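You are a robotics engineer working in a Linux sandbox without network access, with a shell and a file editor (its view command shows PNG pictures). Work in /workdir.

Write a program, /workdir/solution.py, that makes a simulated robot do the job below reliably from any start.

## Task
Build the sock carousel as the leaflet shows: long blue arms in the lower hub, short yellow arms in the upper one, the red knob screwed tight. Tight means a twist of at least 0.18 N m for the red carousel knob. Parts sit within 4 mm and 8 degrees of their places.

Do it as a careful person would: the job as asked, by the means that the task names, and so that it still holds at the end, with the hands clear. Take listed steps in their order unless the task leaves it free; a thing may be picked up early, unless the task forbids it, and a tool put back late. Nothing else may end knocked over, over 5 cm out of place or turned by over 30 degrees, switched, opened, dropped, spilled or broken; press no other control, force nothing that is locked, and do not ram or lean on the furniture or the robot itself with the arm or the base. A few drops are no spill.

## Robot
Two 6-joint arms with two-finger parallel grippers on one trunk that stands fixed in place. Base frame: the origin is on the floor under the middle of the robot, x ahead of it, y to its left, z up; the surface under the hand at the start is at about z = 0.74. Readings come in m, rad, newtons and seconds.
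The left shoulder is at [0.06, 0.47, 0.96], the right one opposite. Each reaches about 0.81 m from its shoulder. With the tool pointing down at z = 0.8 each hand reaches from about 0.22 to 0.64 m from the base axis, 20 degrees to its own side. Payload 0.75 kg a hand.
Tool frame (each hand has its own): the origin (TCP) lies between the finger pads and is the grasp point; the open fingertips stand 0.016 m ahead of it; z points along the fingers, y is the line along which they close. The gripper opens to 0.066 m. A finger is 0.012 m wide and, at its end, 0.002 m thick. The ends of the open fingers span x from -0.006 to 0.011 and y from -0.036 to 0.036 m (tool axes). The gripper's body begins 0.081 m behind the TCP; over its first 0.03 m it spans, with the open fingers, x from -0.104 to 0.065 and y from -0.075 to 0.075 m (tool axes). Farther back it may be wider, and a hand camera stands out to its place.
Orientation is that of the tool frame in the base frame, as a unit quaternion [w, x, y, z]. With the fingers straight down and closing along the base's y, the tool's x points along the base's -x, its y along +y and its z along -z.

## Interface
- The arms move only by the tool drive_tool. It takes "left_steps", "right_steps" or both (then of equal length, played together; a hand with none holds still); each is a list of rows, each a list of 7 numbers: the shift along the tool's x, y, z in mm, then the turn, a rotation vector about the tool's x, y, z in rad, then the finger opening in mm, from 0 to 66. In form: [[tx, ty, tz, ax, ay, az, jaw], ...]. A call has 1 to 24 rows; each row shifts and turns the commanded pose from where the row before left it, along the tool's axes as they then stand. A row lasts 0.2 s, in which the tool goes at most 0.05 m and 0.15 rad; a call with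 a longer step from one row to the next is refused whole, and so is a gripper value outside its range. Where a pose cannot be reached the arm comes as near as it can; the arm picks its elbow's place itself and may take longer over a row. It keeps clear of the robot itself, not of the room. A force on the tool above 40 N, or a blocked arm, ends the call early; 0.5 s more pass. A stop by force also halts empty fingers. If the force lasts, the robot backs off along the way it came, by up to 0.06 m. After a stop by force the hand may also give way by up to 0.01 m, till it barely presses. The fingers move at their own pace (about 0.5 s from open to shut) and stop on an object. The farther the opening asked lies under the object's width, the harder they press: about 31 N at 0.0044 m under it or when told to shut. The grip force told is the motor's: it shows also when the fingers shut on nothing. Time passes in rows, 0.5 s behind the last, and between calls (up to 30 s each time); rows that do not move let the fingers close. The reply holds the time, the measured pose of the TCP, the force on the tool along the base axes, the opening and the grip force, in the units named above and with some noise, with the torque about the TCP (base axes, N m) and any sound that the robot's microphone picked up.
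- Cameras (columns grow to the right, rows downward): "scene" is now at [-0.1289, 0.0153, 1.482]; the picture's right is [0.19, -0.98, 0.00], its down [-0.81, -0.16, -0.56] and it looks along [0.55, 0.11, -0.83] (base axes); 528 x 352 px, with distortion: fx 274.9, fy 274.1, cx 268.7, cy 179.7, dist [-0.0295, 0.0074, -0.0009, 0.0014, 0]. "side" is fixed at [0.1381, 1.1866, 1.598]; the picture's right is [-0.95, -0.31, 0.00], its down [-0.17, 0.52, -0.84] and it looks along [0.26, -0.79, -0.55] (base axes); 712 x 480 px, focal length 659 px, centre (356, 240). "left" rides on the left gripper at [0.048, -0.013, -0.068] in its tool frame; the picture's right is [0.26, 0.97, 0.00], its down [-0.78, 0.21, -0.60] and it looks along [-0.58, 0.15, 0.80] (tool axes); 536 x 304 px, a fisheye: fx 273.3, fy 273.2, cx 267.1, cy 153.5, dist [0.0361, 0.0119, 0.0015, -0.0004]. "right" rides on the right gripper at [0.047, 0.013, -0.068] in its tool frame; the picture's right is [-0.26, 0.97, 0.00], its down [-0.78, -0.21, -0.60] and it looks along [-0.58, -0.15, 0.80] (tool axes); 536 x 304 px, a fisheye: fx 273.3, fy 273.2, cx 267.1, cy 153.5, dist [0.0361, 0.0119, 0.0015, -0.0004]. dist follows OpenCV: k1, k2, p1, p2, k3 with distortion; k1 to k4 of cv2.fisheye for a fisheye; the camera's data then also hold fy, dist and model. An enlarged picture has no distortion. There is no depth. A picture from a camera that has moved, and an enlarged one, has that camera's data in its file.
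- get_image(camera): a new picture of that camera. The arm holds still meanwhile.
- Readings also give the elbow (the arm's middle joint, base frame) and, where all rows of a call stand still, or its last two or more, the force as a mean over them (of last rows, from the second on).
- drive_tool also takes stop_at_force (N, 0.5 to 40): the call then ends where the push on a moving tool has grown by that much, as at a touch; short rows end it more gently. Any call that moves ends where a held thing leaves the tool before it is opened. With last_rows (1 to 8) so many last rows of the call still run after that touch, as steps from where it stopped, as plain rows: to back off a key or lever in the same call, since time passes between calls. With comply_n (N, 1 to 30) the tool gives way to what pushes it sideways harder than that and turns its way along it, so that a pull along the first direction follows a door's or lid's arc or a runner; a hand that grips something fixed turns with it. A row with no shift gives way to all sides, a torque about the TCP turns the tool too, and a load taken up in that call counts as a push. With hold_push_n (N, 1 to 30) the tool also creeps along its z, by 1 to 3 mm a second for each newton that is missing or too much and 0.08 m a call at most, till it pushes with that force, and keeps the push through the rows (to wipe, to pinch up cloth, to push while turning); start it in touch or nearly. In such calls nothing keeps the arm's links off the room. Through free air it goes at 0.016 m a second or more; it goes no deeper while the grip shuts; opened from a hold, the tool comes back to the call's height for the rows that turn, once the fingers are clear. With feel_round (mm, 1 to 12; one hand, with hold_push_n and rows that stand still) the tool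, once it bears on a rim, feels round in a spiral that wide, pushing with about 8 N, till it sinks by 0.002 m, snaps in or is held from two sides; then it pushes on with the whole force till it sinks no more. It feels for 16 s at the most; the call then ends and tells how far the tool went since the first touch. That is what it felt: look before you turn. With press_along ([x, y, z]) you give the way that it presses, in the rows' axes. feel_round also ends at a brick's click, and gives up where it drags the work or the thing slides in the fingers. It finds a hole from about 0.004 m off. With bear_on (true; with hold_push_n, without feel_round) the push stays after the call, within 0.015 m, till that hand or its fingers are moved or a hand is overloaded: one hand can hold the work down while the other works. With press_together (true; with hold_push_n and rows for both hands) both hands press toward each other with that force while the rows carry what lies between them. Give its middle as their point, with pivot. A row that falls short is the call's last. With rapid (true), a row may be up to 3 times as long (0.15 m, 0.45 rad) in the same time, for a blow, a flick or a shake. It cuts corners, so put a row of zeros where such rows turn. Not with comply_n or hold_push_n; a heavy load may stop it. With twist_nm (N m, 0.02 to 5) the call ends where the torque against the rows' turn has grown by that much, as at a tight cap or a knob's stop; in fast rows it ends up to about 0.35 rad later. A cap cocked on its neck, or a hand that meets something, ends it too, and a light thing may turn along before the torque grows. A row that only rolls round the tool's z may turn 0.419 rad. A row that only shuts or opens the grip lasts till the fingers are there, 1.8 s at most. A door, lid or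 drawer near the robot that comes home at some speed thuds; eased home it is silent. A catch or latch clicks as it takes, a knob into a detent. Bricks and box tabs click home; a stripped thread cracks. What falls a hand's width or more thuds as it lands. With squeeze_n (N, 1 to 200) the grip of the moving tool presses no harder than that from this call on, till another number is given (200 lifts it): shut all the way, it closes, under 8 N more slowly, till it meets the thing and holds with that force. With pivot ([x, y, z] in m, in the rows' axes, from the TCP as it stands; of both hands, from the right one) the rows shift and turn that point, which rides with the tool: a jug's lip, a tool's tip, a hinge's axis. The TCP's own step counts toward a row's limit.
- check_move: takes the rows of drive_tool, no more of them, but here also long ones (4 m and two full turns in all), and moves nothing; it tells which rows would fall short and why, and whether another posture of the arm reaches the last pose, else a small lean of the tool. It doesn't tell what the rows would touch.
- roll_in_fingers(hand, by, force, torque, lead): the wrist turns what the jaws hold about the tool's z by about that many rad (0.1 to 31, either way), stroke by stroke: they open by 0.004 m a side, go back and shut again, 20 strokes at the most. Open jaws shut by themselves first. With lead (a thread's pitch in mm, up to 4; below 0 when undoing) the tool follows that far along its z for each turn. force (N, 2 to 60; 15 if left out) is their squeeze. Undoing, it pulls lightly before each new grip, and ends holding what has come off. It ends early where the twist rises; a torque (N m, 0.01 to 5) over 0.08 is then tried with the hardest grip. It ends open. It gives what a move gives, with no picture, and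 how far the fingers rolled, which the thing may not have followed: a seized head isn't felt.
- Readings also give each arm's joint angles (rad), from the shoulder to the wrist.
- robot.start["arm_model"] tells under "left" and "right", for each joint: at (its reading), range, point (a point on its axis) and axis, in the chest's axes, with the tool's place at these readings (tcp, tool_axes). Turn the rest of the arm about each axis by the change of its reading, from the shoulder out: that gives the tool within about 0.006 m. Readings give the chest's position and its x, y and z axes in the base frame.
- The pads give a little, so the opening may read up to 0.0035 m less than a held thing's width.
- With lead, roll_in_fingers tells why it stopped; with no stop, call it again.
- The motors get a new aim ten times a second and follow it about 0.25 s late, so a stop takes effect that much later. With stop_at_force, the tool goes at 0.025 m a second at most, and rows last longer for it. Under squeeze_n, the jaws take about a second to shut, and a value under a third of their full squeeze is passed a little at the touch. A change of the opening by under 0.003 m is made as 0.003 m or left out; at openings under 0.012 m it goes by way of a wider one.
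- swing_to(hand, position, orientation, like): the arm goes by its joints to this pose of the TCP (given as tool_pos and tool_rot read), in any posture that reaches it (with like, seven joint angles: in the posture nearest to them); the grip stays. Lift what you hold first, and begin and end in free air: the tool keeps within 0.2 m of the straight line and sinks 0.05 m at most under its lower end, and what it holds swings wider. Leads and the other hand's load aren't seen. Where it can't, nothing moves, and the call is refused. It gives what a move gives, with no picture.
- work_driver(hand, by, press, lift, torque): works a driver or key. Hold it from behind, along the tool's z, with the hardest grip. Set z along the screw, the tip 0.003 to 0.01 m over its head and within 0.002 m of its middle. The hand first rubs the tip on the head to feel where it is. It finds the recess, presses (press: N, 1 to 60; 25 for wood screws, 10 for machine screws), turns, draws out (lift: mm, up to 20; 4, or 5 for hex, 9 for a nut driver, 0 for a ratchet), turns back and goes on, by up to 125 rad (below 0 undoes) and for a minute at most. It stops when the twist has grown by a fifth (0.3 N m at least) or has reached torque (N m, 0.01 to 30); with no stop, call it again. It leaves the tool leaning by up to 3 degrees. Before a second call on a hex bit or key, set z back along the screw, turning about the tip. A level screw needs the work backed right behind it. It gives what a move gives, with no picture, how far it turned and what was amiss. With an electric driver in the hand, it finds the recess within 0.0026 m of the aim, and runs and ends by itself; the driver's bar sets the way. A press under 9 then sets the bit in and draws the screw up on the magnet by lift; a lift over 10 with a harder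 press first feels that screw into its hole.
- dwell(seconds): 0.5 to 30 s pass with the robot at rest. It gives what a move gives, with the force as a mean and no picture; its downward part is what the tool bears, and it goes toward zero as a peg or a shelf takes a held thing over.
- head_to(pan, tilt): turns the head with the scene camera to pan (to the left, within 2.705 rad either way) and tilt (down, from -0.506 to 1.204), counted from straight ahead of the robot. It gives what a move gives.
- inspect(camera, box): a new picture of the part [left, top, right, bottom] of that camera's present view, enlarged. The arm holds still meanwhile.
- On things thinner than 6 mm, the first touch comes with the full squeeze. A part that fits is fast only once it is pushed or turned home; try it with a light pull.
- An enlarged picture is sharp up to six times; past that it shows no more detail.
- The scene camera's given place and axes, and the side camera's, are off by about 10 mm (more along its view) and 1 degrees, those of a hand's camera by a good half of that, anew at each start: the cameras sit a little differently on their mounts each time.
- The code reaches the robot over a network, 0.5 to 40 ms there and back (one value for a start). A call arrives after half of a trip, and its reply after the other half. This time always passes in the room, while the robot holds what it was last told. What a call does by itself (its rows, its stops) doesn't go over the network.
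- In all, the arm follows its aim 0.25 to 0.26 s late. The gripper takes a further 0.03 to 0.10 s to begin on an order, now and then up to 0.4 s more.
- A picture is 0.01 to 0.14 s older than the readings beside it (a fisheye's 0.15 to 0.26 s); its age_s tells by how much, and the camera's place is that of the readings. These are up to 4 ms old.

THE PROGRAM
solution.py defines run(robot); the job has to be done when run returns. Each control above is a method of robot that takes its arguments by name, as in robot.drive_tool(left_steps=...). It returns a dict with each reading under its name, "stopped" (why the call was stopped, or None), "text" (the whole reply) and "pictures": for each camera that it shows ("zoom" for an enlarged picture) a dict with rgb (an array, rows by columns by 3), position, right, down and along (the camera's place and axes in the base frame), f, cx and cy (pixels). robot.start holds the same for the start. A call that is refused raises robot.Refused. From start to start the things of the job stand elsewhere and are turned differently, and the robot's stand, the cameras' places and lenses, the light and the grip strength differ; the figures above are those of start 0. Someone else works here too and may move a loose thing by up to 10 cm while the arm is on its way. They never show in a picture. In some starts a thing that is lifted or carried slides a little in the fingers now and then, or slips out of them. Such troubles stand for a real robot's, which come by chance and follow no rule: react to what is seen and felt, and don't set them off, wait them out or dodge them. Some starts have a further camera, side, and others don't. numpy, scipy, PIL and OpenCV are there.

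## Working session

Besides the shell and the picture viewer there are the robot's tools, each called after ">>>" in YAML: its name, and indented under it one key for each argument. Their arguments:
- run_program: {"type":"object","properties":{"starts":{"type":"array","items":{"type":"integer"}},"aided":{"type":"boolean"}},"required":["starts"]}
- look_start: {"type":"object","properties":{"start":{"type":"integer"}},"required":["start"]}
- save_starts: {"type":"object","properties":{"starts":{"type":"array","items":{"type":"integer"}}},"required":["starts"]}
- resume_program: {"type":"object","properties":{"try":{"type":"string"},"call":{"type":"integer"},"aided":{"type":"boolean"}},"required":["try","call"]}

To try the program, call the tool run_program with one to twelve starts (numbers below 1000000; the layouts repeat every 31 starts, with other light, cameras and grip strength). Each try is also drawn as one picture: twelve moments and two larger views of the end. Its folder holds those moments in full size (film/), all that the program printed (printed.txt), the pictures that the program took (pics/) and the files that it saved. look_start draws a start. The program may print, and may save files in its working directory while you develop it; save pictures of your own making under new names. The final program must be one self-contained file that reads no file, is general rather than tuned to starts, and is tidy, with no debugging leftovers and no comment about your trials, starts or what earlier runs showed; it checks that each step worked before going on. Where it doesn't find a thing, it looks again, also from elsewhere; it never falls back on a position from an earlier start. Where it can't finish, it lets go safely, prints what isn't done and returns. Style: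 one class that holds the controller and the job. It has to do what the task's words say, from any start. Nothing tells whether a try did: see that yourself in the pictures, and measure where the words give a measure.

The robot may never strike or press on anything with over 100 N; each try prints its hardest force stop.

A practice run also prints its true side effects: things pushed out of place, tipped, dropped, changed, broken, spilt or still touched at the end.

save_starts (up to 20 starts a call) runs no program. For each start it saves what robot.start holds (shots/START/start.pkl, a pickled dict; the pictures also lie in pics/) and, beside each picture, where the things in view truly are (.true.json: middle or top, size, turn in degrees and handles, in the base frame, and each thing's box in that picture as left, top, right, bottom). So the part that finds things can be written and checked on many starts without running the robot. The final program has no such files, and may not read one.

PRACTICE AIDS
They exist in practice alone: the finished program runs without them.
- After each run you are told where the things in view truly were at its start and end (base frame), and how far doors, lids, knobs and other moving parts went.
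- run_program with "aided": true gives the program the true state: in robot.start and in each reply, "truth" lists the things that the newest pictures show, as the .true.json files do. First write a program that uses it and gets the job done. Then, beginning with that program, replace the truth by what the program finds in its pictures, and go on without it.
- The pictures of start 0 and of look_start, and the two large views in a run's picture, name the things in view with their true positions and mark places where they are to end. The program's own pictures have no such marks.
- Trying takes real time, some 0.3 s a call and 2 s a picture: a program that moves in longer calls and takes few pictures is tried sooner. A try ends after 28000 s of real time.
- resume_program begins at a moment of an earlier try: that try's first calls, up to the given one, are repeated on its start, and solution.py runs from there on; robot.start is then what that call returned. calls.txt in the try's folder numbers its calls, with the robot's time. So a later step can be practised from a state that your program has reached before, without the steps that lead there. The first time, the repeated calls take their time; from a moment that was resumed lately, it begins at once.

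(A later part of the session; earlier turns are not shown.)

>>> run_program:
  starts: [93,94,95,96,97,98,99,100,101]

```text
start 93: the program ran to its end; ended at 1724 s after 1345 calls; force stops 0; side effects: none; picture: runs/031_start93/film.png
truly, at the start (base frame, m): carousel foot middle [0.397, 0.048, 0.859], turned -35.0 degrees; blue hub middle [0.399, 0.443, 0.76], turned 121.0 degrees; long blue peg arm middle [0.647, 0.501, 0.756], turned -29.0 degrees; long blue peg arm middle [0.345, 0.332, 0.756], turned -66.0 degrees; long blue peg arm middle [0.57, 0.362, 0.768], turned -3.0 degrees; long blue peg arm middle [0.568, 0.322, 0.768], turned -3.0 degrees; long blue peg arm middle [0.515, 0.244, 0.763], turned -54.0 degrees; yellow hub middle [0.413, -0.231, 0.76], turned 77.0 degrees; short yellow peg arm middle [0.532, -0.087, 0.748], turned 16.0 degrees; short yellow peg arm middle [0.551, -0.195, 0.768], turned 0.0 degrees; short yellow peg arm middle [0.551, -0.235, 0.768], turned 0.0 degrees; short yellow peg arm middle [0.551, -0.275, 0.768], turned 0.0 degrees; short yellow peg arm middle [0.569, -0.386, 0.749], turned 149.0 degrees; white carousel post middle [0.49, 0.423, 0.785], turned 88.0 degrees; white flanged spool middle [0.432, -0.112, 0.776], turned -34.0 degrees; teal hub cover middle [0.435, -0.324, 0.761], turned -90.0 degrees
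truly, at the end (base frame, m): carousel foot middle [0.396, 0.076, 0.859], turned -38.0 degrees; blue hub middle [0.396, 0.076, 0.847], turned 47.0 degrees; long blue peg arm middle [0.465, 0.043, 0.853], turned -25.0 degrees; long blue peg arm middle [0.32, 0.061, 0.851], turned -169.0 degrees; long blue peg arm middle [0.386, 0.0, 0.853], turned -97.0 degrees; long blue peg arm middle [0.448, 0.132, 0.852], turned 47.0 degrees; long blue peg arm middle [0.359, 0.143, 0.85], turned 119.0 degrees; yellow hub middle [0.395, 0.075, 0.927], turned 46.0 degrees; short yellow peg arm middle [0.437, 0.118, 0.932], turned 46.0 degrees; short yellow peg arm middle [0.336, 0.065, 0.932], turned -170.0 degrees; short yellow peg arm middle [0.367, 0.128, 0.932], turned 118.0 degrees; short yellow peg arm middle [0.387, 0.016, 0.933], turned -98.0 degrees; short yellow peg arm middle [0.449, 0.05, 0.933], turned -26.0 degrees; white carousel post middle [0.396, 0.076, 0.798], turned 143.0 degrees; white flanged spool middle [0.396, 0.075, 0.887], turned -87.0 degrees; teal hub cover middle [0.395, 0.075, 0.952], turned -25.0 degrees

start 94: the program ran to its end; ended at 1893 s after 1409 calls; force stops 0; side effects: none; picture: runs/031_start94/film.png
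truly, at the start (base frame, m): carousel foot middle [0.512, 0.087, 0.859], turned 96.0 degrees; blue hub middle [0.461, 0.443, 0.76], turned -173.0 degrees; long blue peg arm middle [0.632, 0.536, 0.744], turned -6.0 degrees; long blue peg arm middle [0.618, 0.415, 0.768], turned 0.0 degrees; long blue peg arm middle [0.401, 0.284, 0.756], turned 72.0 degrees; long blue peg arm middle [0.618, 0.335, 0.768], turned 0.0 degrees; long blue peg arm middle [0.493, 0.333, 0.764], turned -133.0 degrees; yellow hub middle [0.485, -0.235, 0.76], turned -90.0 degrees; short yellow peg arm middle [0.601, -0.155, 0.768], turned 0.0 degrees; short yellow peg arm middle [0.42, -0.275, 0.749], turned -89.0 degrees; short yellow peg arm middle [0.601, -0.235, 0.768], turned 0.0 degrees; short yellow peg arm middle [0.601, -0.275, 0.768], turned 0.0 degrees; short yellow peg arm middle [0.601, -0.386, 0.749], turned 128.0 degrees; white carousel post middle [0.392, 0.381, 0.777], turned -164.0 degrees; white flanged spool middle [0.385, -0.191, 0.768], turned -126.0 degrees; teal hub cover middle [0.504, -0.331, 0.761], turned -160.0 degrees
truly, at the end (base frame, m): carousel foot middle [0.442, 0.118, 0.859], turned 96.0 degrees; blue hub middle [0.442, 0.119, 0.848], turned 21.0 degrees; long blue peg arm middle [0.4, 0.054, 0.851], turned -123.0 degrees; long blue peg arm middle [0.489, 0.058, 0.851], turned -51.0 degrees; long blue peg arm middle [0.438, 0.195, 0.853], turned 93.0 degrees; long blue peg arm middle [0.368, 0.139, 0.852], turned 165.0 degrees; long blue peg arm middle [0.513, 0.146, 0.852], turned 21.0 degrees; yellow hub middle [0.443, 0.119, 0.928], turned 22.0 degrees; short yellow peg arm middle [0.385, 0.133, 0.933], turned 166.0 degrees; short yellow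 peg arm middle [0.481, 0.073, 0.932], turned -50.0 degrees; short yellow peg arm middle [0.411, 0.068, 0.932], turned -122.0 degrees; short yellow peg arm middle [0.439, 0.178, 0.933], turned 94.0 degrees; short yellow peg arm middle [0.498, 0.141, 0.932], turned 22.0 degrees; white carousel post middle [0.442, 0.118, 0.798], turned -172.0 degrees; white flanged spool middle [0.442, 0.119, 0.887], turned -116.0 degrees; teal hub cover middle [0.443, 0.119, 0.953], turned -119.0 degrees
Setback: the yellow arm was missed.

start 95: the program ran to its end; ended at 1690 s after 1273 calls; force stops 0; side effects: none; picture: runs/031_start95/film.png
truly, at the start (base frame, m): carousel foot middle [0.487, -0.034, 0.859], turned 88.0 degrees; blue hub middle [0.361, 0.418, 0.757], turned 67.0 degrees; long blue peg arm middle [0.554, 0.457, 0.759], turned 170.0 degrees; long blue peg arm middle [0.568, 0.365, 0.768], turned 0.0 degrees; long blue peg arm middle [0.568, 0.325, 0.768], turned 0.0 degrees; long blue peg arm middle [0.568, 0.285, 0.768], turned 0.0 degrees; long blue peg arm middle [0.572, 0.206, 0.763], turned -139.0 degrees; yellow hub middle [0.445, -0.292, 0.76], turned -87.0 degrees; short yellow peg arm middle [0.556, -0.206, 0.768], turned 3.0 degrees; short yellow peg arm middle [0.559, -0.246, 0.768], turned 3.0 degrees; short yellow peg arm middle [0.561, -0.286, 0.768], turned 3.0 degrees; short yellow peg arm middle [0.563, -0.326, 0.768], turned 3.0 degrees; short yellow peg arm middle [0.565, -0.366, 0.768], turned 3.0 degrees; white carousel post middle [0.336, 0.315, 0.777], turned 128.0 degrees; white flanged spool middle [0.352, -0.161, 0.768], turned -35.0 degrees; teal hub cover middle [0.446, -0.365, 0.761], turned 87.0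 degrees
truly, at the end (base frame, m): carousel foot middle [0.398, 0.069, 0.859], turned 82.0 degrees; blue hub middle [0.399, 0.069, 0.847], turned 118.0 degrees; long blue peg arm middle [0.452, 0.124, 0.853], turned 46.0 degrees; long blue peg arm middle [0.468, 0.035, 0.852], turned -26.0 degrees; long blue peg arm middle [0.363, 0.136, 0.853], turned 118.0 degrees; long blue peg arm middle [0.389, -0.008, 0.85], turned -98.0 degrees; long blue peg arm middle [0.324, 0.054, 0.851], turned -170.0 degrees; yellow hub middle [0.399, 0.069, 0.927], turned 119.0 degrees; short yellow peg arm middle [0.34, 0.058, 0.932], turned -169.0 degrees; short yellow peg arm middle [0.453, 0.043, 0.932], turned -25.0 degrees; short yellow peg arm middle [0.44, 0.112, 0.933], turned 47.0 degrees; short yellow peg arm middle [0.37, 0.121, 0.933], turned 119.0 degrees; short yellow peg arm middle [0.391, 0.009, 0.932], turned -97.0 degrees; white carousel post middle [0.399, 0.069, 0.798], turned -12.0 degrees; white flanged spool middle [0.399, 0.069, 0.887], turned 40.0 degrees; teal hub cover middle [0.399, 0.069, 0.952], turned 118.0 degrees

start 96: the program ran to its end; ended at 1914 s after 1454 calls; force stops 0; side effects: none; picture: runs/031_start96/film.png
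truly, at the start (base frame, m): carousel foot middle [0.528, 0.114, 0.859], turned 55.0 degrees; blue hub middle [0.443, 0.526, 0.758], turned -95.0 degrees; long blue peg arm middle [0.608, 0.522, 0.762], turned -110.0 degrees; long blue peg arm middle [0.428, 0.376, 0.759], turned -116.0 degrees; long blue peg arm middle [0.63, 0.378, 0.768], turned -5.0 degrees; long blue peg arm middle [0.626, 0.338, 0.768], turned -5.0 degrees; long blue peg arm middle [0.578, 0.274, 0.764], turned 159.0 degrees; yellow hub middle [0.505, -0.2, 0.76], turned 0.0 degrees; short yellow peg arm middle [0.432, -0.088, 0.748], turned -92.0 degrees; short yellow peg arm middle [0.542, -0.318, 0.763], turned 92.0 degrees; short yellow peg arm middle [0.623, -0.212, 0.768], turned 4.0 degrees; short yellow peg arm middle [0.626, -0.252, 0.768], turned 4.0 degrees; short yellow peg arm middle [0.577, -0.353, 0.75], turned 46.0 degrees; white carousel post middle [0.706, 0.482, 0.785], turned 121.0 degrees; white flanged spool middle [0.404, -0.241, 0.768], turned -10.0 degrees; teal hub cover middle [0.418, -0.327, 0.753], turned -11.0 degrees
truly, at the end (base frame, m): carousel foot middle [0.447, 0.135, 0.859], turned 52.0 degrees; blue hub middle [0.447, 0.135, 0.847], turned -154.0 degrees; long blue peg arm middle [0.394, 0.19, 0.852], turned 134.0 degrees; long blue peg arm middle [0.522, 0.121, 0.853], turned -10.0 degrees; long blue peg arm middle [0.378, 0.101, 0.85], turned -154.0 degrees; long blue peg arm middle [0.482, 0.203, 0.853], turned 62.0 degrees; long blue peg arm middle [0.458, 0.059, 0.851], turned -82.0 degrees; yellow hub middle [0.447, 0.135, 0.927], turned 62.0 degrees; short yellow peg arm middle [0.476, 0.187, 0.933], turned 62.0 degrees; short yellow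 peg arm middle [0.394, 0.109, 0.932], turned -154.0 degrees; short yellow peg arm middle [0.456, 0.076, 0.932], turned -82.0 degrees; short yellow peg arm middle [0.506, 0.124, 0.933], turned -10.0 degrees; short yellow peg arm middle [0.405, 0.177, 0.932], turned 134.0 degrees; white carousel post middle [0.447, 0.135, 0.798], turned 59.0 degrees; white flanged spool middle [0.447, 0.135, 0.887], turned 28.0 degrees; teal hub cover middle [0.448, 0.135, 0.952], turned 7.0 degrees
Setback: the yellow hub cannot be taken the right way.
Setback: the yellow arm was missed.
Setback: no free way for the left hand.

start 97: the program ran to its end; ended at 2140 s after 1629 calls; force stops 0; side effects: none; picture: runs/031_start97/film.png
truly, at the start (base frame, m): carousel foot middle [0.473, 0.079, 0.859], turned 139.0 degrees; blue hub middle [0.496, 0.521, 0.757], turned -14.0 degrees; long blue peg arm middle [0.647, 0.52, 0.756], turned -3.0 degrees; long blue peg arm middle [0.618, 0.415, 0.768], turned 0.0 degrees; long blue peg arm middle [0.553, 0.446, 0.767], turned 172.0 degrees; long blue peg arm middle [0.585, 0.191, 0.744], turned -16.0 degrees; long blue peg arm middle [0.519, 0.308, 0.764], turned -165.0 degrees; yellow hub middle [0.474, -0.251, 0.76], turned -82.0 degrees; short yellow peg arm middle [0.555, -0.087, 0.749], turned -101.0 degrees; short yellow peg arm middle [0.583, -0.195, 0.768], turned 8.0 degrees; short yellow peg arm middle [0.588, -0.235, 0.768], turned 8.0 degrees; short yellow peg arm middle [0.555, -0.267, 0.752], turned 100.0 degrees; short yellow peg arm middle [0.545, -0.396, 0.749], turned 93.0 degrees; white carousel post middle [0.393, 0.41, 0.777], turned 53.0 degrees; white flanged spool middle [0.427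, -0.174, 0.776], turned 47.0 degrees; teal hub cover middle [0.417, -0.341, 0.756], turned -50.0 degrees
truly, at the end (base frame, m): carousel foot middle [0.436, 0.121, 0.859], turned 140.0 degrees; blue hub middle [0.436, 0.121, 0.847], turned 172.0 degrees; long blue peg arm middle [0.504, 0.158, 0.851], turned 28.0 degrees; long blue peg arm middle [0.36, 0.131, 0.853], turned 172.0 degrees; long blue peg arm middle [0.423, 0.197, 0.853], turned 100.0 degrees; long blue peg arm middle [0.403, 0.052, 0.851], turned -116.0 degrees; long blue peg arm middle [0.492, 0.068, 0.85], turned -44.0 degrees; yellow hub middle [0.437, 0.121, 0.927], turned -42.0 degrees; short yellow peg arm middle [0.481, 0.081, 0.931], turned -42.0 degrees; short yellow peg arm middle [0.413, 0.066, 0.932], turned -114.0 degrees; short yellow peg arm middle [0.377, 0.128, 0.933], turned 174.0 degrees; short yellow peg arm middle [0.488, 0.152, 0.932], turned 30.0 degrees; short yellow peg arm middle [0.425, 0.18, 0.933], turned 102.0 degrees; white carousel post middle [0.436, 0.121, 0.798], turned 57.0 degrees; white flanged spool middle [0.436, 0.121, 0.887], turned 62.0 degrees; teal hub cover middle [0.436, 0.122, 0.952], turned -138.0 degrees
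Setback: the blue arm does not go in.
Setback: the blue arm does not go in.

start 98: the program ran to its end; ended at 1920 s after 1482 calls; force stops 0; side effects: none; picture: runs/031_start98/film.png
truly, at the start (base frame, m): carousel foot middle [0.575, 0.078, 0.859], turned -21.0 degrees; blue hub middle [0.399, 0.357, 0.758], turned -98.0 degrees; long blue peg arm middle [0.624, 0.485, 0.765], turned -172.0 degrees; long blue peg arm middle [0.384, 0.475, 0.756], turned -128.0 degrees; long blue peg arm middle [0.598, 0.385, 0.768], turned 8.0 degrees; long blue peg arm middle [0.59, 0.269, 0.763], turned -83.0 degrees; long blue peg arm middle [0.464, 0.246, 0.764], turned -3.0 degrees; yellow hub middle [0.485, -0.235, 0.76], turned -90.0 degrees; short yellow peg arm middle [0.391, -0.227, 0.756], turned -39.0 degrees; short yellow peg arm middle [0.601, -0.195, 0.768], turned 0.0 degrees; short yellow peg arm middle [0.601, -0.235, 0.768], turned 0.0 degrees; short yellow peg arm middle [0.601, -0.275, 0.768], turned 0.0 degrees; short yellow peg arm middle [0.601, -0.315, 0.768], turned 0.0 degrees; white carousel post middle [0.474, 0.517, 0.777], turned -12.0 degrees; white flanged spool middle [0.403, -0.126, 0.768], turned 119.0 degrees; teal hub cover middle [0.494, -0.349, 0.761], turned 35.0 degrees
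truly, at the end (base frame, m): carousel foot middle [0.446, 0.118, 0.859], turned -23.0 degrees; blue hub middle [0.446, 0.118, 0.847], turned -156.0 degrees; long blue peg arm middle [0.395, 0.176, 0.851], turned 131.0 degrees; long blue peg arm middle [0.376, 0.087, 0.851], turned -156.0 degrees; long blue peg arm middle [0.485, 0.184, 0.852], turned 60.0 degrees; long blue peg arm middle [0.453, 0.042, 0.852], turned -84.0 degrees; long blue peg arm middle [0.521, 0.102, 0.853], turned -12.0 degrees; yellow hub middle [0.446, 0.117, 0.927], turned 131.0 degrees; short yellow peg arm middle [0.476, 0.169, 0.933], turned 59.0 degrees; short yellow peg arm middle [0.407, 0.163, 0.932], turned 131.0 degrees; short yellow peg arm middle [0.504, 0.103, 0.933], turned -13.0 degrees; short yellow peg arm middle [0.391, 0.094, 0.932], turned -157.0 degrees; short yellow peg arm middle [0.451, 0.058, 0.932], turned -85.0 degrees; white carousel post middle [0.446, 0.118, 0.798], turned -33.0 degrees; white flanged spool middle [0.446, 0.117, 0.887], turned -180.0 degrees; teal hub cover middle [0.446, 0.117, 0.952], turned 26.0 degrees
Setback: the knob does not go in.

start 99: the program ran to its end; ended at 2217 s after 1664 calls; force stops 0; side effects: none; picture: runs/031_start99/film.png
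truly, at the start (base frame, m): carousel foot middle [0.482, 0.006, 0.859], turned -40.0 degrees; blue hub middle [0.421, 0.262, 0.758], turned -8.0 degrees; long blue peg arm middle [0.396, 0.417, 0.756], turned 53.0 degrees; long blue peg arm middle [0.622, 0.462, 0.749], turned 11.0 degrees; long blue peg arm middle [0.618, 0.325, 0.768], turned 0.0 degrees; long blue peg arm middle [0.618, 0.285, 0.768], turned 0.0 degrees; long blue peg arm middle [0.618, 0.245, 0.768], turned 0.0 degrees; yellow hub middle [0.51, -0.314, 0.76], turned 84.0 degrees; short yellow peg arm middle [0.589, -0.15, 0.75], turned -162.0 degrees; short yellow peg arm middle [0.601, -0.245, 0.768], turned 0.0 degrees; short yellow peg arm middle [0.601, -0.285, 0.768], turned 0.0 degrees; short yellow peg arm middle [0.601, -0.325, 0.768], turned 0.0 degrees; short yellow peg arm middle [0.601, -0.365, 0.768], turned 0.0 degrees; white carousel post middle [0.436, 0.332, 0.785], turned 67.0 degrees; white flanged spool middle [0.406, -0.181, 0.768], turned -74.0 degrees; teal hub cover middle [0.451, -0.402, 0.761], turned 7.0 degrees
truly, at the end (base frame, m): carousel foot middle [0.431, 0.109, 0.859], turned -42.0 degrees; blue hub middle [0.43, 0.109, 0.847], turned 113.0 degrees; long blue peg arm middle [0.401, 0.18, 0.85], turned 113.0 degrees; long blue peg arm middle [0.354, 0.102, 0.851], turned -175.0 degrees; long blue peg arm middle [0.488, 0.16, 0.852], turned 41.0 degrees; long blue peg arm middle [0.413, 0.035, 0.852], turned -103.0 degrees; long blue peg arm middle [0.496, 0.07, 0.853], turned -31.0 degrees; yellow hub middle [0.43, 0.109, 0.927], turned -104.0 degrees; short yellow peg arm middle [0.476, 0.147, 0.932], turned 40.0 degrees; short yellow peg arm middle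 [0.371, 0.104, 0.932], turned -176.0 degrees; short yellow peg arm middle [0.408, 0.164, 0.932], turned 112.0 degrees; short yellow peg arm middle [0.416, 0.051, 0.933], turned -104.0 degrees; short yellow peg arm middle [0.481, 0.077, 0.933], turned -32.0 degrees; white carousel post middle [0.431, 0.109, 0.798], turned 18.0 degrees; white flanged spool middle [0.431, 0.108, 0.887], turned -47.0 degrees; teal hub cover middle [0.431, 0.108, 0.952], turned 71.0 degrees
Setback: the post was missed.
Setback: the post was missed.
Setback: the post was missed.
Setback: the blue arm does not go in.
Setback: the yellow arm does not go in.

start 100: the program ran to its end; ended at 1491 s after 912 calls; force stops 0; side effects: none; picture: runs/031_start100/film.png
truly, at the start (base frame, m): carousel foot middle [0.538, 0.075, 0.859], turned -158.0 degrees; blue hub middle [0.463, 0.47, 0.76], turned 82.0 degrees; long blue peg arm middle [0.679, 0.523, 0.744], turned -34.0 degrees; long blue peg arm middle [0.592, 0.4, 0.764], turned -90.0 degrees; long blue peg arm middle [0.406, 0.265, 0.756], turned -72.0 degrees; long blue peg arm middle [0.526, 0.255, 0.764], turned -98.0 degrees; long blue peg arm middle [0.616, 0.274, 0.768], turned 0.0 degrees; yellow hub middle [0.513, -0.212, 0.76], turned 172.0 degrees; short yellow peg arm middle [0.6, -0.105, 0.752], turned -5.0 degrees; short yellow peg arm middle [0.44, -0.261, 0.751], turned -11.0 degrees; short yellow peg arm middle [0.617, -0.232, 0.768], turned -4.0 degrees; short yellow peg arm middle [0.591, -0.351, 0.764], turned -169.0 degrees; short yellow peg arm middle [0.611, -0.311, 0.768], turned -4.0 degrees; white carousel post middle [0.549, 0.439, 0.785], turned -9.0 degrees; white flanged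 spool middle [0.39, -0.184, 0.768], turned -52.0 degrees; teal hub cover middle [0.488, -0.338, 0.761], turned 63.0 degrees
truly, at the end (base frame, m): carousel foot middle [0.443, 0.123, 0.859], turned -144.0 degrees; blue hub middle [0.443, 0.124, 0.848], turned 180.0 degrees; long blue peg arm middle [0.42, 0.197, 0.851], turned 108.0 degrees; long blue peg arm middle [0.618, 0.401, 0.764], turned -93.0 degrees; long blue peg arm middle [0.505, 0.079, 0.851], turned -36.0 degrees; long blue peg arm middle [0.505, 0.169, 0.85], turned 36.0 degrees; long blue peg arm middle [0.419, 0.051, 0.853], turned -108.0 degrees; yellow hub middle [0.513, -0.212, 0.76], turned 172.0 degrees; short yellow peg arm middle [0.6, -0.105, 0.752], turned -5.0 degrees; short yellow peg arm middle [0.44, -0.261, 0.751], turned -11.0 degrees; short yellow peg arm middle [0.617, -0.232, 0.768], turned -4.0 degrees; short yellow peg arm middle [0.591, -0.351, 0.764], turned -169.0 degrees; short yellow peg arm middle [0.611, -0.311, 0.768], turned -4.0 degrees; white carousel post middle [0.443, 0.123, 0.798], turned -88.0 degrees; white flanged spool middle [0.39, -0.184, 0.768], turned -52.0 degrees; teal hub cover middle [0.488, -0.338, 0.761], turned 63.0 degrees
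Setback: the blue arm slipped out of the fingers.
Setback: the blue arm cannot be taken.
Setback: the blue arm was missed.
Setback: the blue arm cannot be taken.
Setback: the blue arm cannot be taken.
Setback: the blue arm was missed.
Setback: the blue arm was missed.
Setback: the blue arm was missed.
Setback: the blue arm was missed.
Setback: the blue arm was missed.
Setback: the blue arm was missed.
Not done: arm 5 of the blue hub, the spool, the yellow hub, arm 1 of the yellow hub, arm 2 of the yellow hub, arm 3 of the yellow hub, arm 4 of the yellow hub, arm 5 of the yellow hub, the cover, setting the knob on the rod, lining the arms up, screwing the knob on, tightening the knob.

start 101: the program ran to its end; ended at 2301 s after 1616 calls; force stops 0; side effects: none; picture: runs/031_start101/film.png
truly, at the start (base frame, m): carousel foot middle [0.569, 0.087, 0.859], turned -75.0 degrees; blue hub middle [0.494, 0.524, 0.752], turned -11.0 degrees; long blue peg arm middle [0.634, 0.491, 0.762], turned -99.0 degrees; long blue peg arm middle [0.595, 0.376, 0.768], turned -2.0 degrees; long blue peg arm middle [0.389, 0.413, 0.756], turned -118.0 degrees; long blue peg arm middle [0.522, 0.258, 0.764], turned -111.0 degrees; long blue peg arm middle [0.617, 0.296, 0.764], turned -86.0 degrees; yellow hub middle [0.432, -0.231, 0.76], turned -149.0 degrees; short yellow peg arm middle [0.601, -0.155, 0.768], turned 0.0 degrees; short yellow peg arm middle [0.601, -0.195, 0.768], turned 0.0 degrees; short yellow peg arm middle [0.601, -0.235, 0.768], turned 0.0 degrees; short yellow peg arm middle [0.492, -0.301, 0.752], turned -7.0 degrees; short yellow peg arm middle [0.534, -0.349, 0.752], turned 174.0 degrees; white carousel post middle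 [0.689, 0.476, 0.785], turned 163.0 degrees; white flanged spool middle [0.49, -0.112, 0.776], turned 3.0 degrees; teal hub cover middle [0.417, -0.353, 0.756], turned 161.0 degrees
truly, at the end (base frame, m): carousel foot middle [0.446, 0.107, 0.859], turned -78.0 degrees; blue hub middle [0.445, 0.107, 0.848], turned 63.0 degrees; long blue peg arm middle [0.39, 0.161, 0.851], turned 135.0 degrees; long blue peg arm middle [0.48, 0.176, 0.851], turned 63.0 degrees; long blue peg arm middle [0.458, 0.032, 0.853], turned -81.0 degrees; long blue peg arm middle [0.521, 0.096, 0.852], turned -9.0 degrees; long blue peg arm middle [0.377, 0.073, 0.852], turned -153.0 degrees; yellow hub middle [0.445, 0.107, 0.927], turned -152.0 degrees; short yellow peg arm middle [0.403, 0.149, 0.932], turned 136.0 degrees; short yellow peg arm middle [0.471, 0.161, 0.932], turned 64.0 degrees; short yellow peg arm middle [0.392, 0.079, 0.933], turned -152.0 degrees; short yellow peg arm middle [0.504, 0.099, 0.933], turned -8.0 degrees; short yellow peg arm middle [0.455, 0.048, 0.933], turned -80.0 degrees; white carousel post middle [0.446, 0.107, 0.798], turned 118.0 degrees; white flanged spool middle [0.445, 0.107, 0.888], turned 46.0 degrees; teal hub cover middle [0.445, 0.107, 0.952], turned -122.0 degrees
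Setback: the blue hub is no longer in its place.
Setback: the blue arm was missed.
Setback: the blue arm was missed.
Setback: the blue arm was missed.
Setback: no free way for the left hand.
Setback: the blue arm was missed.
Setback: the blue arm was missed.
Setback: the blue arm was missed.
Setback: the blue arm was missed.
```

```bash
cd /workdir; ls runs/031_start100 | head -20; ls runs/031_start100/pics | wc -l; ls runs/031_start100/film; wc -l runs/031_start100/calls.txt; tail -n 75 runs/031_start100/calls.txt | cut -c1-260
```

```text
calls.txt
film
film.png
pics
printed.txt
solution.py
376
00_0s.png
01_50s.png
02_84s.png
03_156s.png
04_219s.png
05_318s.png
06_504s.png
07_712s.png
08_926s.png
09_1106s.png
10_1298s.png
11_1491s.png
905 runs/031_start100/calls.txt
831 1326.0 s dwell
832 1326.0 s inspect
833 1327.8 s swing_to
834 1328.8 s dwell
835 1328.8 s inspect
836 1343.0 s drive_tool
837 1344.2 s swing_to
838 1345.2 s dwell
839 1345.3 s inspect
840 1346.5 s drive_tool
841 1347.2 s drive_tool
842 1348.4 s drive_tool
843 1349.3 s drive_tool
844 1355.1 s drive_tool
845 1356.7 s drive_tool
846 1358.2 s drive_tool
847 1359.0 s swing_to
848 1359.8 s swing_to
849 1362.0 s swing_to
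850 1363.6 s drive_tool
851 1364.6 s dwell
852 1364.7 s inspect
853 1366.3 s swing_to
854 1367.4 s dwell
855 1367.4 s inspect
856 1367.5 s inspect
857 1388.0 s swing_to
858 1389.1 s dwell
859 1389.1 s inspect
860 1391.2 s swing_to
861 1392.3 s dwell
862 1392.3 s inspect
863 1404.5 s drive_tool
864 1406.9 s swing_to
865 1407.9 s dwell
866 1408.0 s inspect
867 1409.2 s drive_tool
868 1410.1 s drive_tool
869 1411.1 s drive_tool
870 1412.2 s drive_tool
871 1413.4 s drive_tool
872 1419.1 s drive_tool
873 1420.5 s drive_tool
874 1422.0 s drive_tool
875 1422.8 s swing_to
876 1423.6 s swing_to
877 1426.0 s swing_to
878 1427.5 s drive_tool
879 1428.6 s dwell
880 1428.6 s inspect
881 1430.3 s swing_to
882 1431.3 s dwell
883 1431.4 s inspect
884 1431.4 s inspect
885 1458.9 s swing_to
886 1459.9 s dwell
887 1459.9 s inspect
888 1461.8 s swing_to
889 1462.8 s dwell
890 1462.8 s inspect
891 1473.8 s drive_tool
892 1475.9 s swing_to
893 1477.6 s swing_to
894 1478.6 s dwell
895 1478.7 s inspect
896 1479.9 s drive_tool
897 1481.0 s drive_tool
898 1482.0 s drive_tool
899 1483.1 s drive_tool
900 1484.3 s drive_tool
901 1485.8 s drive_tool
902 1486.6 s swing_to
903 1487.4 s swing_to
904 1489.3 s swing_to
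905 1491.1 s drive_tool
```

View /workdir/runs/031_start100/film.png

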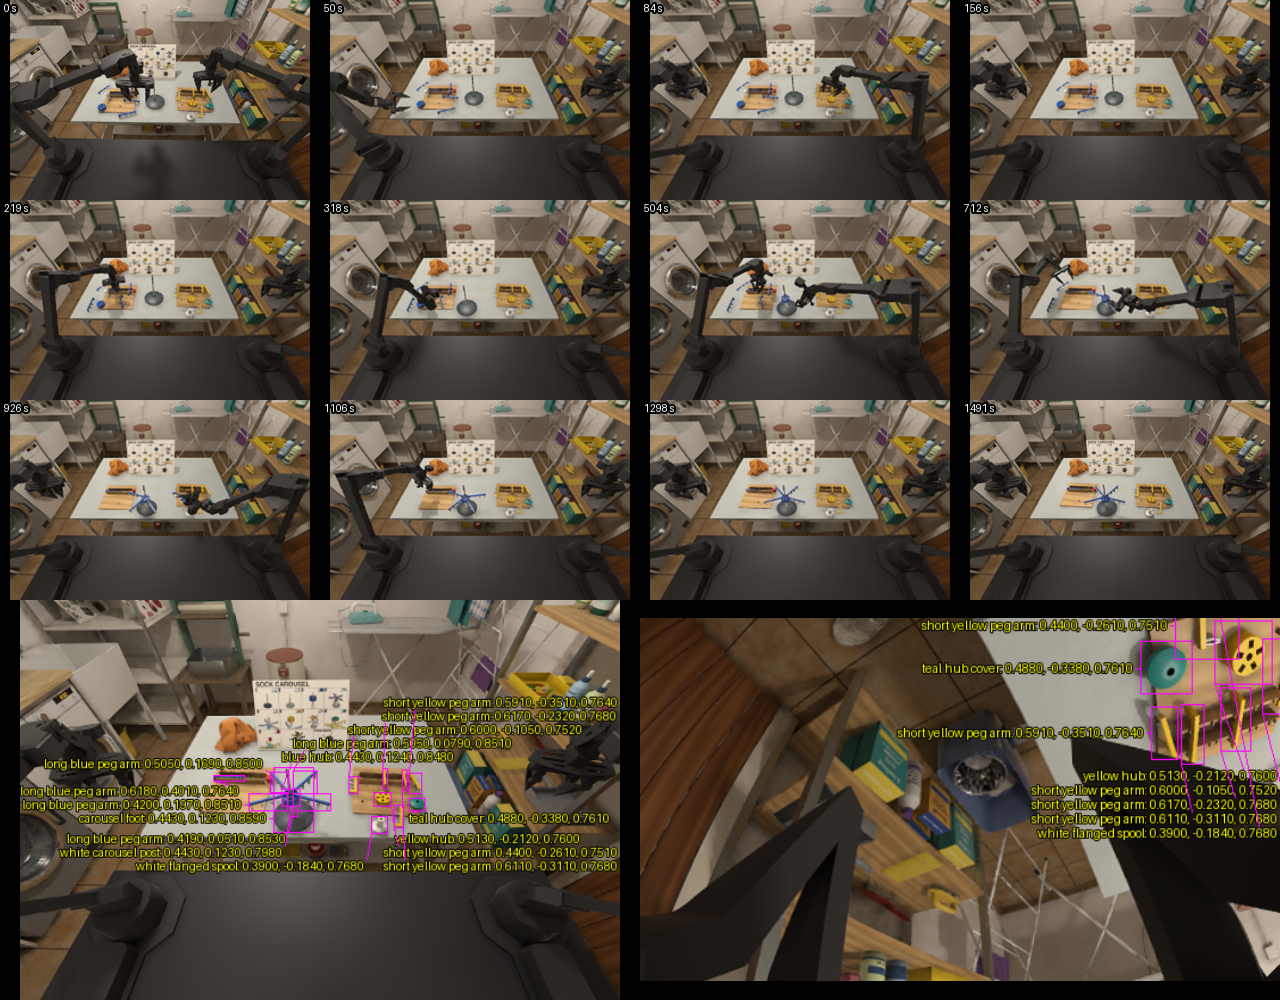

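```bash
cd /workdir/runs/031_start100; ls pics | tail -n 60 | grep -v json | tr '\n' ' '; cat ../../mont.py; cat pics/$(ls pics | grep json | tail -1)
```

```text
823_zoom.png 826_zoom.png 837_zoom.png 838_zoom.png 842_zoom.png 856_zoom.png 859_zoom.png 860_zoom.png 863_zoom.png 866_zoom.png 871_zoom.png 872_zoom.png 886_zoom.png 889_zoom.png 890_zoom.png 893_zoom.png 896_zoom.png 900_zoom.png 913_zoom.png 917_zoom.png 918_zoom.png 921_zoom.png 924_zoom.png 928_zoom.png 942_zoom.png 945_zoom.png 946_zoom.png 950_zoom.png 953_zoom.png 958_zoom.png import cv2, numpy as np, sys, glob
def mont(files,out='/workdir/v/a.png',cols=3,w=536,label=True):
    ims=[]
    for f in files:
        im=cv2.imread(f) if isinstance(f,str) else f
        im=cv2.resize(im,(w,int(im.shape[0]*w/im.shape[1])),interpolation=cv2.INTER_AREA if im.shape[1]>w else cv2.INTER_CUBIC)
        if isinstance(f,str) and label: cv2.putText(im,f.split('/')[-1][:-4],(3,14),0,0.5,(0,255,255),1)
        ims.append(im)
    rows=[]
    for i in range(0,len(ims),cols):
        r=ims[i:i+cols]; h=max(a.shape[0] for a in r)
        r=[np.pad(a,((0,h-a.shape[0]),(0,0),(0,0))) for a in r]+[np.zeros((h,w,3),np.uint8)]*(cols-len(r))
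        rows.append(np.hstack(r))
    cv2.imwrite(out,np.vstack(rows))
if __name__=='__main__':
    mont(sys.argv[3:],cols=int(sys.argv[1]),w=int(sys.argv[2]))
{"position": [0.558, 0.439, 0.8829], "right": [0.781, 0.1998, 0.5916], "down": [-0.0891, -0.902, 0.4224], "along": [0.6181, -0.3826, -0.6867], "f": 418.4, "cx": 353.3, "cy": 301.1, "age_s": 0.209}
```

```bash
cd /workdir/runs/031_start100; python3 ../../mont.py 4 380 pics/893_zoom.png pics/896_zoom.png pics/900_zoom.png pics/921_zoom.png pics/924_zoom.png pics/928_zoom.png pics/950_zoom.png pics/953_zoom.png pics/958_zoom.png pics/866_zoom.png pics/871_zoom.png pics/842_zoom.png; sed -n 560,830p calls.txt | awk '{printf "%s:%s ", $1, substr($4,1,5)}'
```

```text
560:drive 561:swing 562:swing 563:swing 564:swing 565:swing 566:drive 567:drive 568:drive 569:drive 570:drive 571:swing 572:drive 573:swing 574:swing 575:drive 576:dwell 577:inspe 578:swing 579:dwell 580:inspe 581:inspe 582:swing 583:dwell 584:inspe 585:swing 586:dwell 587:inspe 588:drive 589:swing 590:dwell 591:inspe 592:drive 593:drive 594:drive 595:drive 596:drive 597:drive 598:drive 599:drive 600:drive 601:swing 602:swing 603:swing 604:swing 605:dwell 606:inspe 607:drive 608:swing 609:swing 610:drive 611:drive 612:drive 613:drive 614:drive 615:drive 616:drive 617:swing 618:swing 619:swing 620:swing 621:swing 622:swing 623:swing 624:swing 625:drive 626:drive 627:swing 628:dwell 629:inspe 630:drive 631:drive 632:dwell 633:inspe 634:swing 635:swing 636:dwell 637:inspe 638:drive 639:drive 640:dwell 641:inspe 642:swing 643:swing 644:dwell 645:inspe 646:drive 647:drive 648:drive 649:drive 650:dwell 651:inspe 652:drive 653:drive 654:drive 655:dwell 656:inspe 657:drive 658:swing 659:swing 660:dwell 661:inspe 662:drive 663:drive 664:dwell 665:inspe 666:swing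 667:swing 668:dwell 669:inspe 670:drive 671:drive 672:drive 673:drive 674:dwell 675:inspe 676:drive 677:drive 678:drive 679:drive 680:dwell 681:inspe 682:drive 683:drive 684:drive 685:swing 686:swing 687:dwell 688:inspe 689:swing 690:swing 691:dwell 692:inspe 693:swing 694:dwell 695:inspe 696:swing 697:swing 698:swing 699:swing 700:drive 701:dwell 702:inspe 703:swing 704:dwell 705:inspe 706:inspe 707:swing 708:dwell 709:inspe 710:swing 711:dwell 712:inspe 713:swing 714:swing 715:swing 716:dwell 717:inspe 718:swing 719:dwell 720:inspe 721:inspe 722:swing 723:dwell 724:inspe 725:swing 726:dwell 727:inspe 728:drive 729:swing 730:swing 731:drive 732:drive 733:drive 734:drive 735:drive 736:swing 737:dwell 738:inspe 739:inspe 740:drive 741:swing 742:dwell 743:inspe 744:drive 745:drive 746:drive 747:drive 748:drive 749:drive 750:drive 751:drive 752:swing 753:swing 754:swing 755:drive 756:dwell 757:inspe 758:swing 759:dwell 760:inspe 761:inspe 762:swing 763:dwell 764:inspe 765:swing 766:dwell 767:inspe 768:drive 769:swing 770:swing 771:drive 772:drive 773:drive 774:drive 775:drive 776:swing 777:dwell 778:inspe 779:inspe 780:drive 781:swing 782:dwell 783:inspe 784:drive 785:drive 786:drive 787:drive 788:drive 789:drive 790:drive 791:swing 792:swing 793:swing 794:drive 795:dwell 796:inspe 797:swing 798:dwell 799:inspe 800:inspe 801:swing 802:dwell 803:inspe 804:swing 805:dwell 806:inspe 807:drive 808:swing 809:swing 810:dwell 811:inspe 812:inspe 813:drive 814:drive 815:drive 816:drive 817:drive 818:drive 819:drive 820:swing 821:swing 822:swing 823:drive 824:dwell 825:inspe 826:swing 827:dwell 828:inspe 829:inspe 830:swing 
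```

View /workdir/v/a.png

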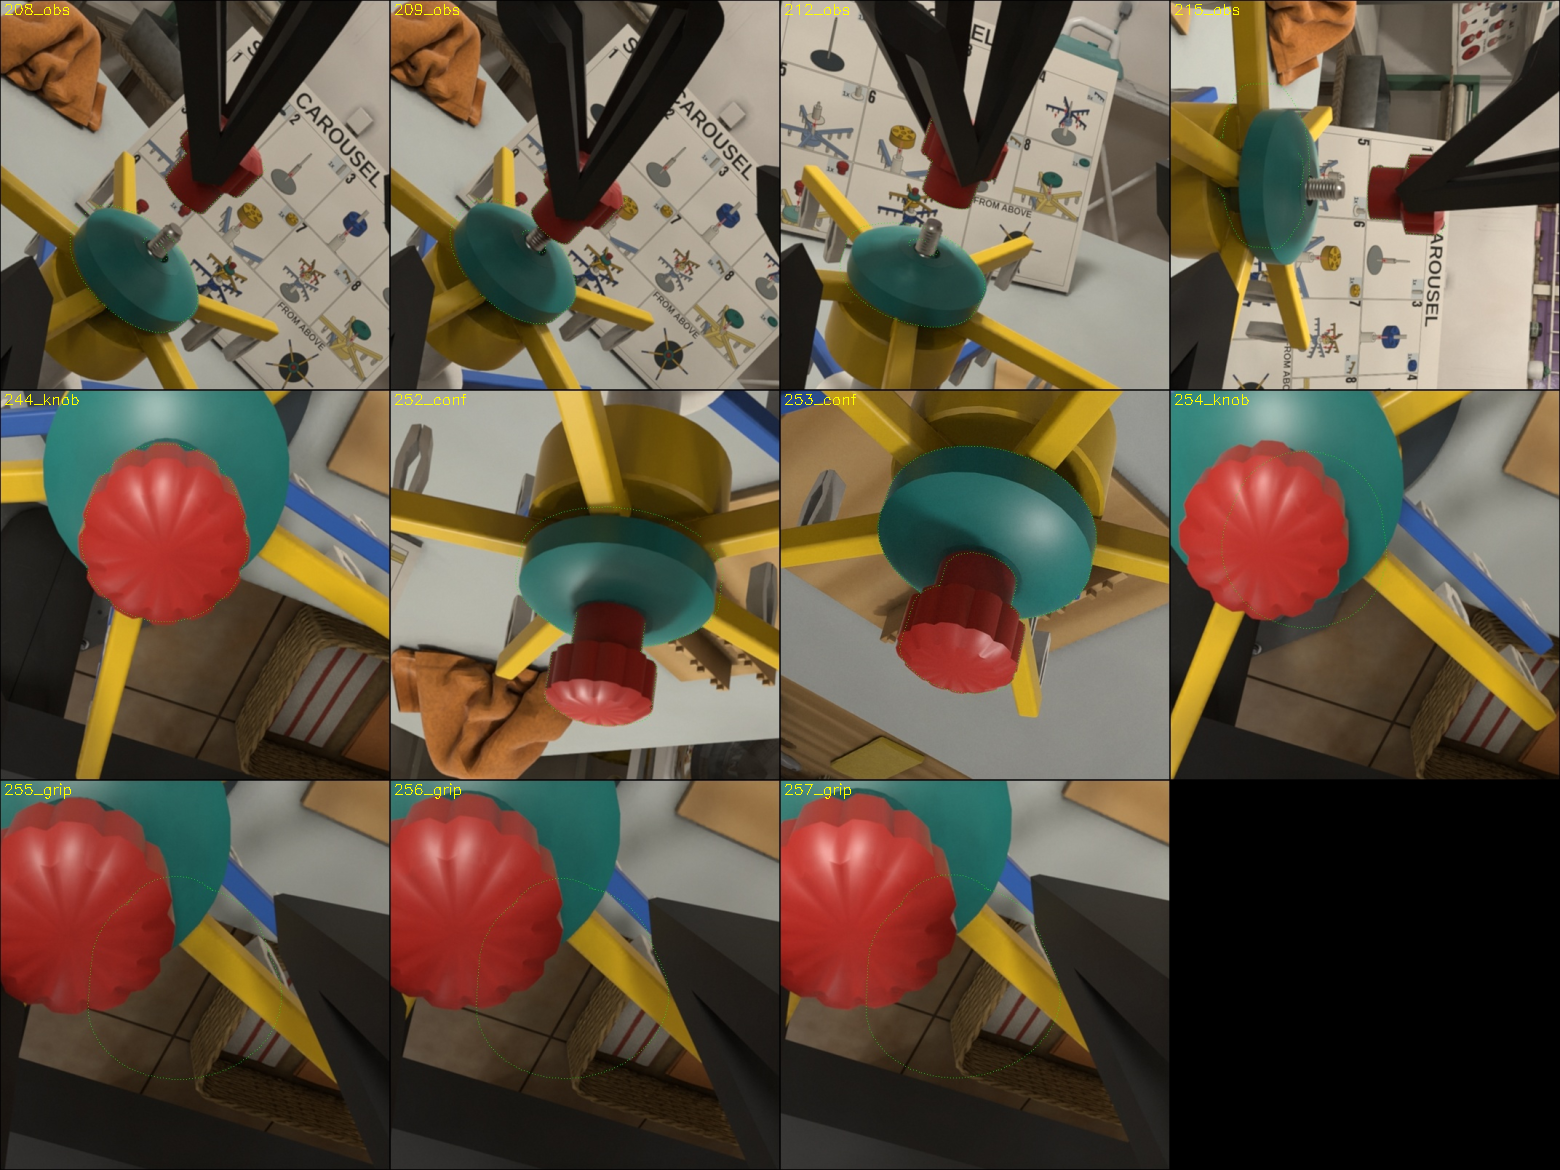

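```bash
cd /workdir; grep -c "missed" runs/02[789]*/log.txt runs/030*/log.txt | grep -v ":0"; for s in 68 69 70; do ls -d runs/*_start$s; done; for f in runs/028_start69 runs/028_start70 runs/028_start68; do [ -f $f/log.txt ] && { echo == $f; grep -E "^.{0,12}(plan|PRINT|STEP|PUT)" $f/log.txt | cut -c1-210 | head -32; }; done
```

```text
runs/027_start24/log.txt:2
runs/027_start49/log.txt:1
runs/027_start66/log.txt:1
runs/027_start75/log.txt:1
runs/028_start70/log.txt:3
runs/028_start71/log.txt:5
runs/029_start82/log.txt:1
runs/029_start85/log.txt:1
runs/029_start87/log.txt:3
runs/030_start86/log.txt:1
runs/030_start89/log.txt:1
runs/028_start68
runs/027_start69
runs/028_start70
== runs/028_start70
STEP 0 finding the parts
STEP 1 setting the foot
PUT knob [452. 400. 746.] tilt 0
STEP 2 the post
plan post [676. 474. 741.] ('left', 'left', (60, 80, 11), (60, 80, 11), 'room 3.3 cost 23', array([  8.,  63.,  88.,  28., -53., -14.])) 10.5s
STEP 3 the blue hub
plan blue hub [480. 525. 733.] ('left', 'left', (17, 50, 11), (17, 50, 11), 'room 4.7 cost 24', array([ 12.,  43., 126.,  15., -39.,  -5.])) 10.8s
STEP 4 arm 1 of the blue hub
plan blue arm [529. 312. 765.] ('left', 'left', (30, 4.7, 30, 180), (30, 4.7, 30, 180), 'room 8.0 cost 25', array([ -34.,   58.,   66.,   31.,   67., -116.])) 0.7s
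STEP 5 arm 2 of the blue hub
plan blue arm [600. 353. 764.] ('left', 'left', (63, 4.7, 0, 0), (63, 4.7, 0, 0), 'room 0.3 cost 94', array([-21.,  58.,  63.,   8.,  45.,  62.])) 3.1s
STEP 6 arm 3 of the blue hub
plan blue arm [403. 465. 758.] ('left', 'left', (63, 4.7, 0, 0), (63, 4.7, 0, 0), 'room 8.0 cost 36', array([-11.,  31., 117.,  -1.,  33., 110.])) 0.8s
STEP 7 arm 4 of the blue hub
plan blue arm [529. 377. 770.] ('left', 'left', (72, 4.7, 0, 0), (72, 4.7, 0, 0), 'room 6.6 cost 67', array([-8., 63., 49., -6., 68., -5.])) 0.6s
STEP 8 arm 5 of the blue hub
plan blue arm [634. 549. 749.] ('left', 'left', (30, 4.7, 30, 180), (30, 4.7, 30, 180), 'room 8.0 cost 60', array([ -3.,  68.,  45.,  24.,  67., -87.])) 0.7s
STEP 9 the spool
plan spool [ 482. -109.  744.] ('right', 'right', (34, 50, 6), (34, 50, 6), 'room 8.0 cost 12', array([  25.,   63.,   65.,   60.,   60., -116.])) 0.7s
STEP 10 the yellow hub
plan yellow hub [ 425. -228.  745.] ('right', 'right', (17, 50, 6), (17, 50, 6), 'room 5.3 cost 8', array([ 37.,  42., 123.,  15., -35.,  -5.])) 0.5s
STEP 11 arm 1 of the yellow hub
plan yellow arm [ 552. -151.  771.] ('right', 'left', (46, 4.7, -30, 0), (72, 4.7, 60, 0), 'room 5.7 cost 47', array([ 36.,  63.,  54., -25.,  41.,  51.])) 8.5s
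STEP 12 arm 2 of the yellow hub
plan yellow arm [ 552. -190.  771.] ('right', 'left', (46, 4.7, -30, 0), (72, 4.7, 60, 0), 'room 5.3 cost 47', array([ 32.,  59.,  63., -26.,  35.,  50.])) 10.3s
PRINT Setback: the yellow arm was missed. ['add_arm', 'fetch', 'hand_over', 'take']
PUT yellow arm [ 489. -399.  775.] tilt 0
plan yellow arm [ 496. -394.  758.] ('right', 'right', (30, 4.7, 45, 0), (30, 4.7, 45, 0), 'room 8.0 cost 23', array([  -2.,   38.,  123.,  -50.,  -27., -161.])) 0.4s
PRINT Setback: a straight move is out of reach. ['add_arm', 'insert', 'enter', 'align', 'glide']
PUT yellow arm [ 488. -418.  761.] tilt 1
plan yellow arm [ 489. -418.  757.] ('right', 'right', (38, 4.7, 45, 0), (38, 4.7, 45, 0), 'room 8.0 cost 27', array([  -7.,   38.,  125.,  -54.,  -30., -159.])) 0.5s
STEP 13 arm 3 of the yellow hub
== runs/028_start68
STEP 0 finding the parts
STEP 1 setting the foot
PUT knob [467. 520. 743.] tilt 1
STEP 2 the post
plan post [442. 326. 751.] ('left', 'left', (60, 80, 6), (60, 80, 6), 'room 8.0 cost 15', array([-45.,  52., 124., -57., -78.,   3.])) 11.6s
STEP 3 the blue hub
plan blue hub [430. 256. 748.] ('left', 'left', (17, 32, 6), (17, 32, 6), 'room 5.9 cost 23', array([-31.,  38., 123.,  -4., -24.,  13.])) 12.4s
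STEP 4 arm 1 of the blue hub
plan blue arm [566. 237. 777.] ('left', 'left', (85, 4.7, -15, 0), (85, 4.7, -15, 0), 'room 6.6 cost 71', array([-22.,  71.,  34.,   1.,  60., -22.])) 0.5s
STEP 5 arm 2 of the blue hub
plan blue arm [566. 277. 777.] ('left', 'left', (85, 4.7, -15, 0), (85, 4.7, -15, 0), 'room 6.9 cost 67', array([-20.,  69.,  37.,   8.,  60., -23.])) 0.5s
STEP 6 arm 3 of the blue hub
plan blue arm [566. 317. 777.] ('left', 'left', (85, 4.7, -15, 0), (85, 4.7, -15, 0), 'room 7.1 cost 60', array([-17.,  66.,  44.,   8.,  57., -19.])) 0.4s
STEP 7 arm 4 of the blue hub
plan blue arm [368. 366. 764.] ('left', 'left', (30, 4.7, 30, 180), (30, 4.7, 30, 180), 'room 8.0 cost 23', array([  0.,  42., 100., -27.,  61., 145.])) 0.8s
STEP 8 arm 5 of the blue hub
plan blue arm [575. 437. 756.] ('left', 'right', (0, -11, 30, 0), (30, 4.7, 30, 180), 'room 7.1 cost 59', array([ 12.,  61.,  66., -41.,  64., -67.])) 2.0s
STEP 9 the spool
plan spool [ 409. -184.  740.] ('right', 'right', (34, 50, 6), (34, 50, 6), 'room 8.0 cost 9', array([ 43.,  41., 120.,  16., -32.,  -7.])) 0.5s
STEP 10 the yellow hub
plan yellow hub [ 512. -317.  748.] ('right', 'right', (17, 50, 11), (17, 50, 11), 'room 7.1 cost 12', array([ 29.,  45., 112.,  51., -33., -23.])) 1.0s
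STEP 11 arm 1 of the yellow hub
plan yellow arm [ 562. -249.  775.] ('right', 'left', (38, 4.7, -15, 180), (72, 4.7, 45, 180), 'room 2.2 cost 52', array([  24.,   60.,   56.,   -8.,   50., -151.])) 9.7s
STEP 12 arm 2 of the yellow hub
plan yellow arm [ 561. -328.  774.] ('right', 'left', (38, 4.7, -15, 180), (72, 4.7, 45, 180), 'room 1.8 cost 62', array([  17.,   55.,   66.,   -9.,   45., -157.])) 13.1s
STEP 13 arm 3 of the yellow hub
plan yellow arm [ 561. -368.  774.] ('right', 'left', (38, 4.7, -30, 180), (72, 4.7, 45, 180), 'room 0.9 cost 90', array([  14.,   48.,   85.,  -27.,   21., -142.])) 14.0s
STEP 14 arm 4 of the yellow hub
plan yellow arm [ 562. -289.  775.] ('right', 'left', (38, 4.7, -15, 180), (72, 4.7, 45, 180), 'room 2.3 cost 82', array([  20.,   57.,   62.,   -7.,   47., -155.])) 12.5s
STEP 15 arm 5 of the yellow hub
plan yellow arm [ 629. -136.  745.] ('right', 'left', (63, 4.7, 30, 180), (30, 4.7, -15, 0), 'room 1.6 cost 51', array([ 39.,  62.,  61., -30.,  39.,  38.])) 2.5s
PRINT Setback: the yellow arm does not go in. ['add_arm', 'insert', 'enter']
```

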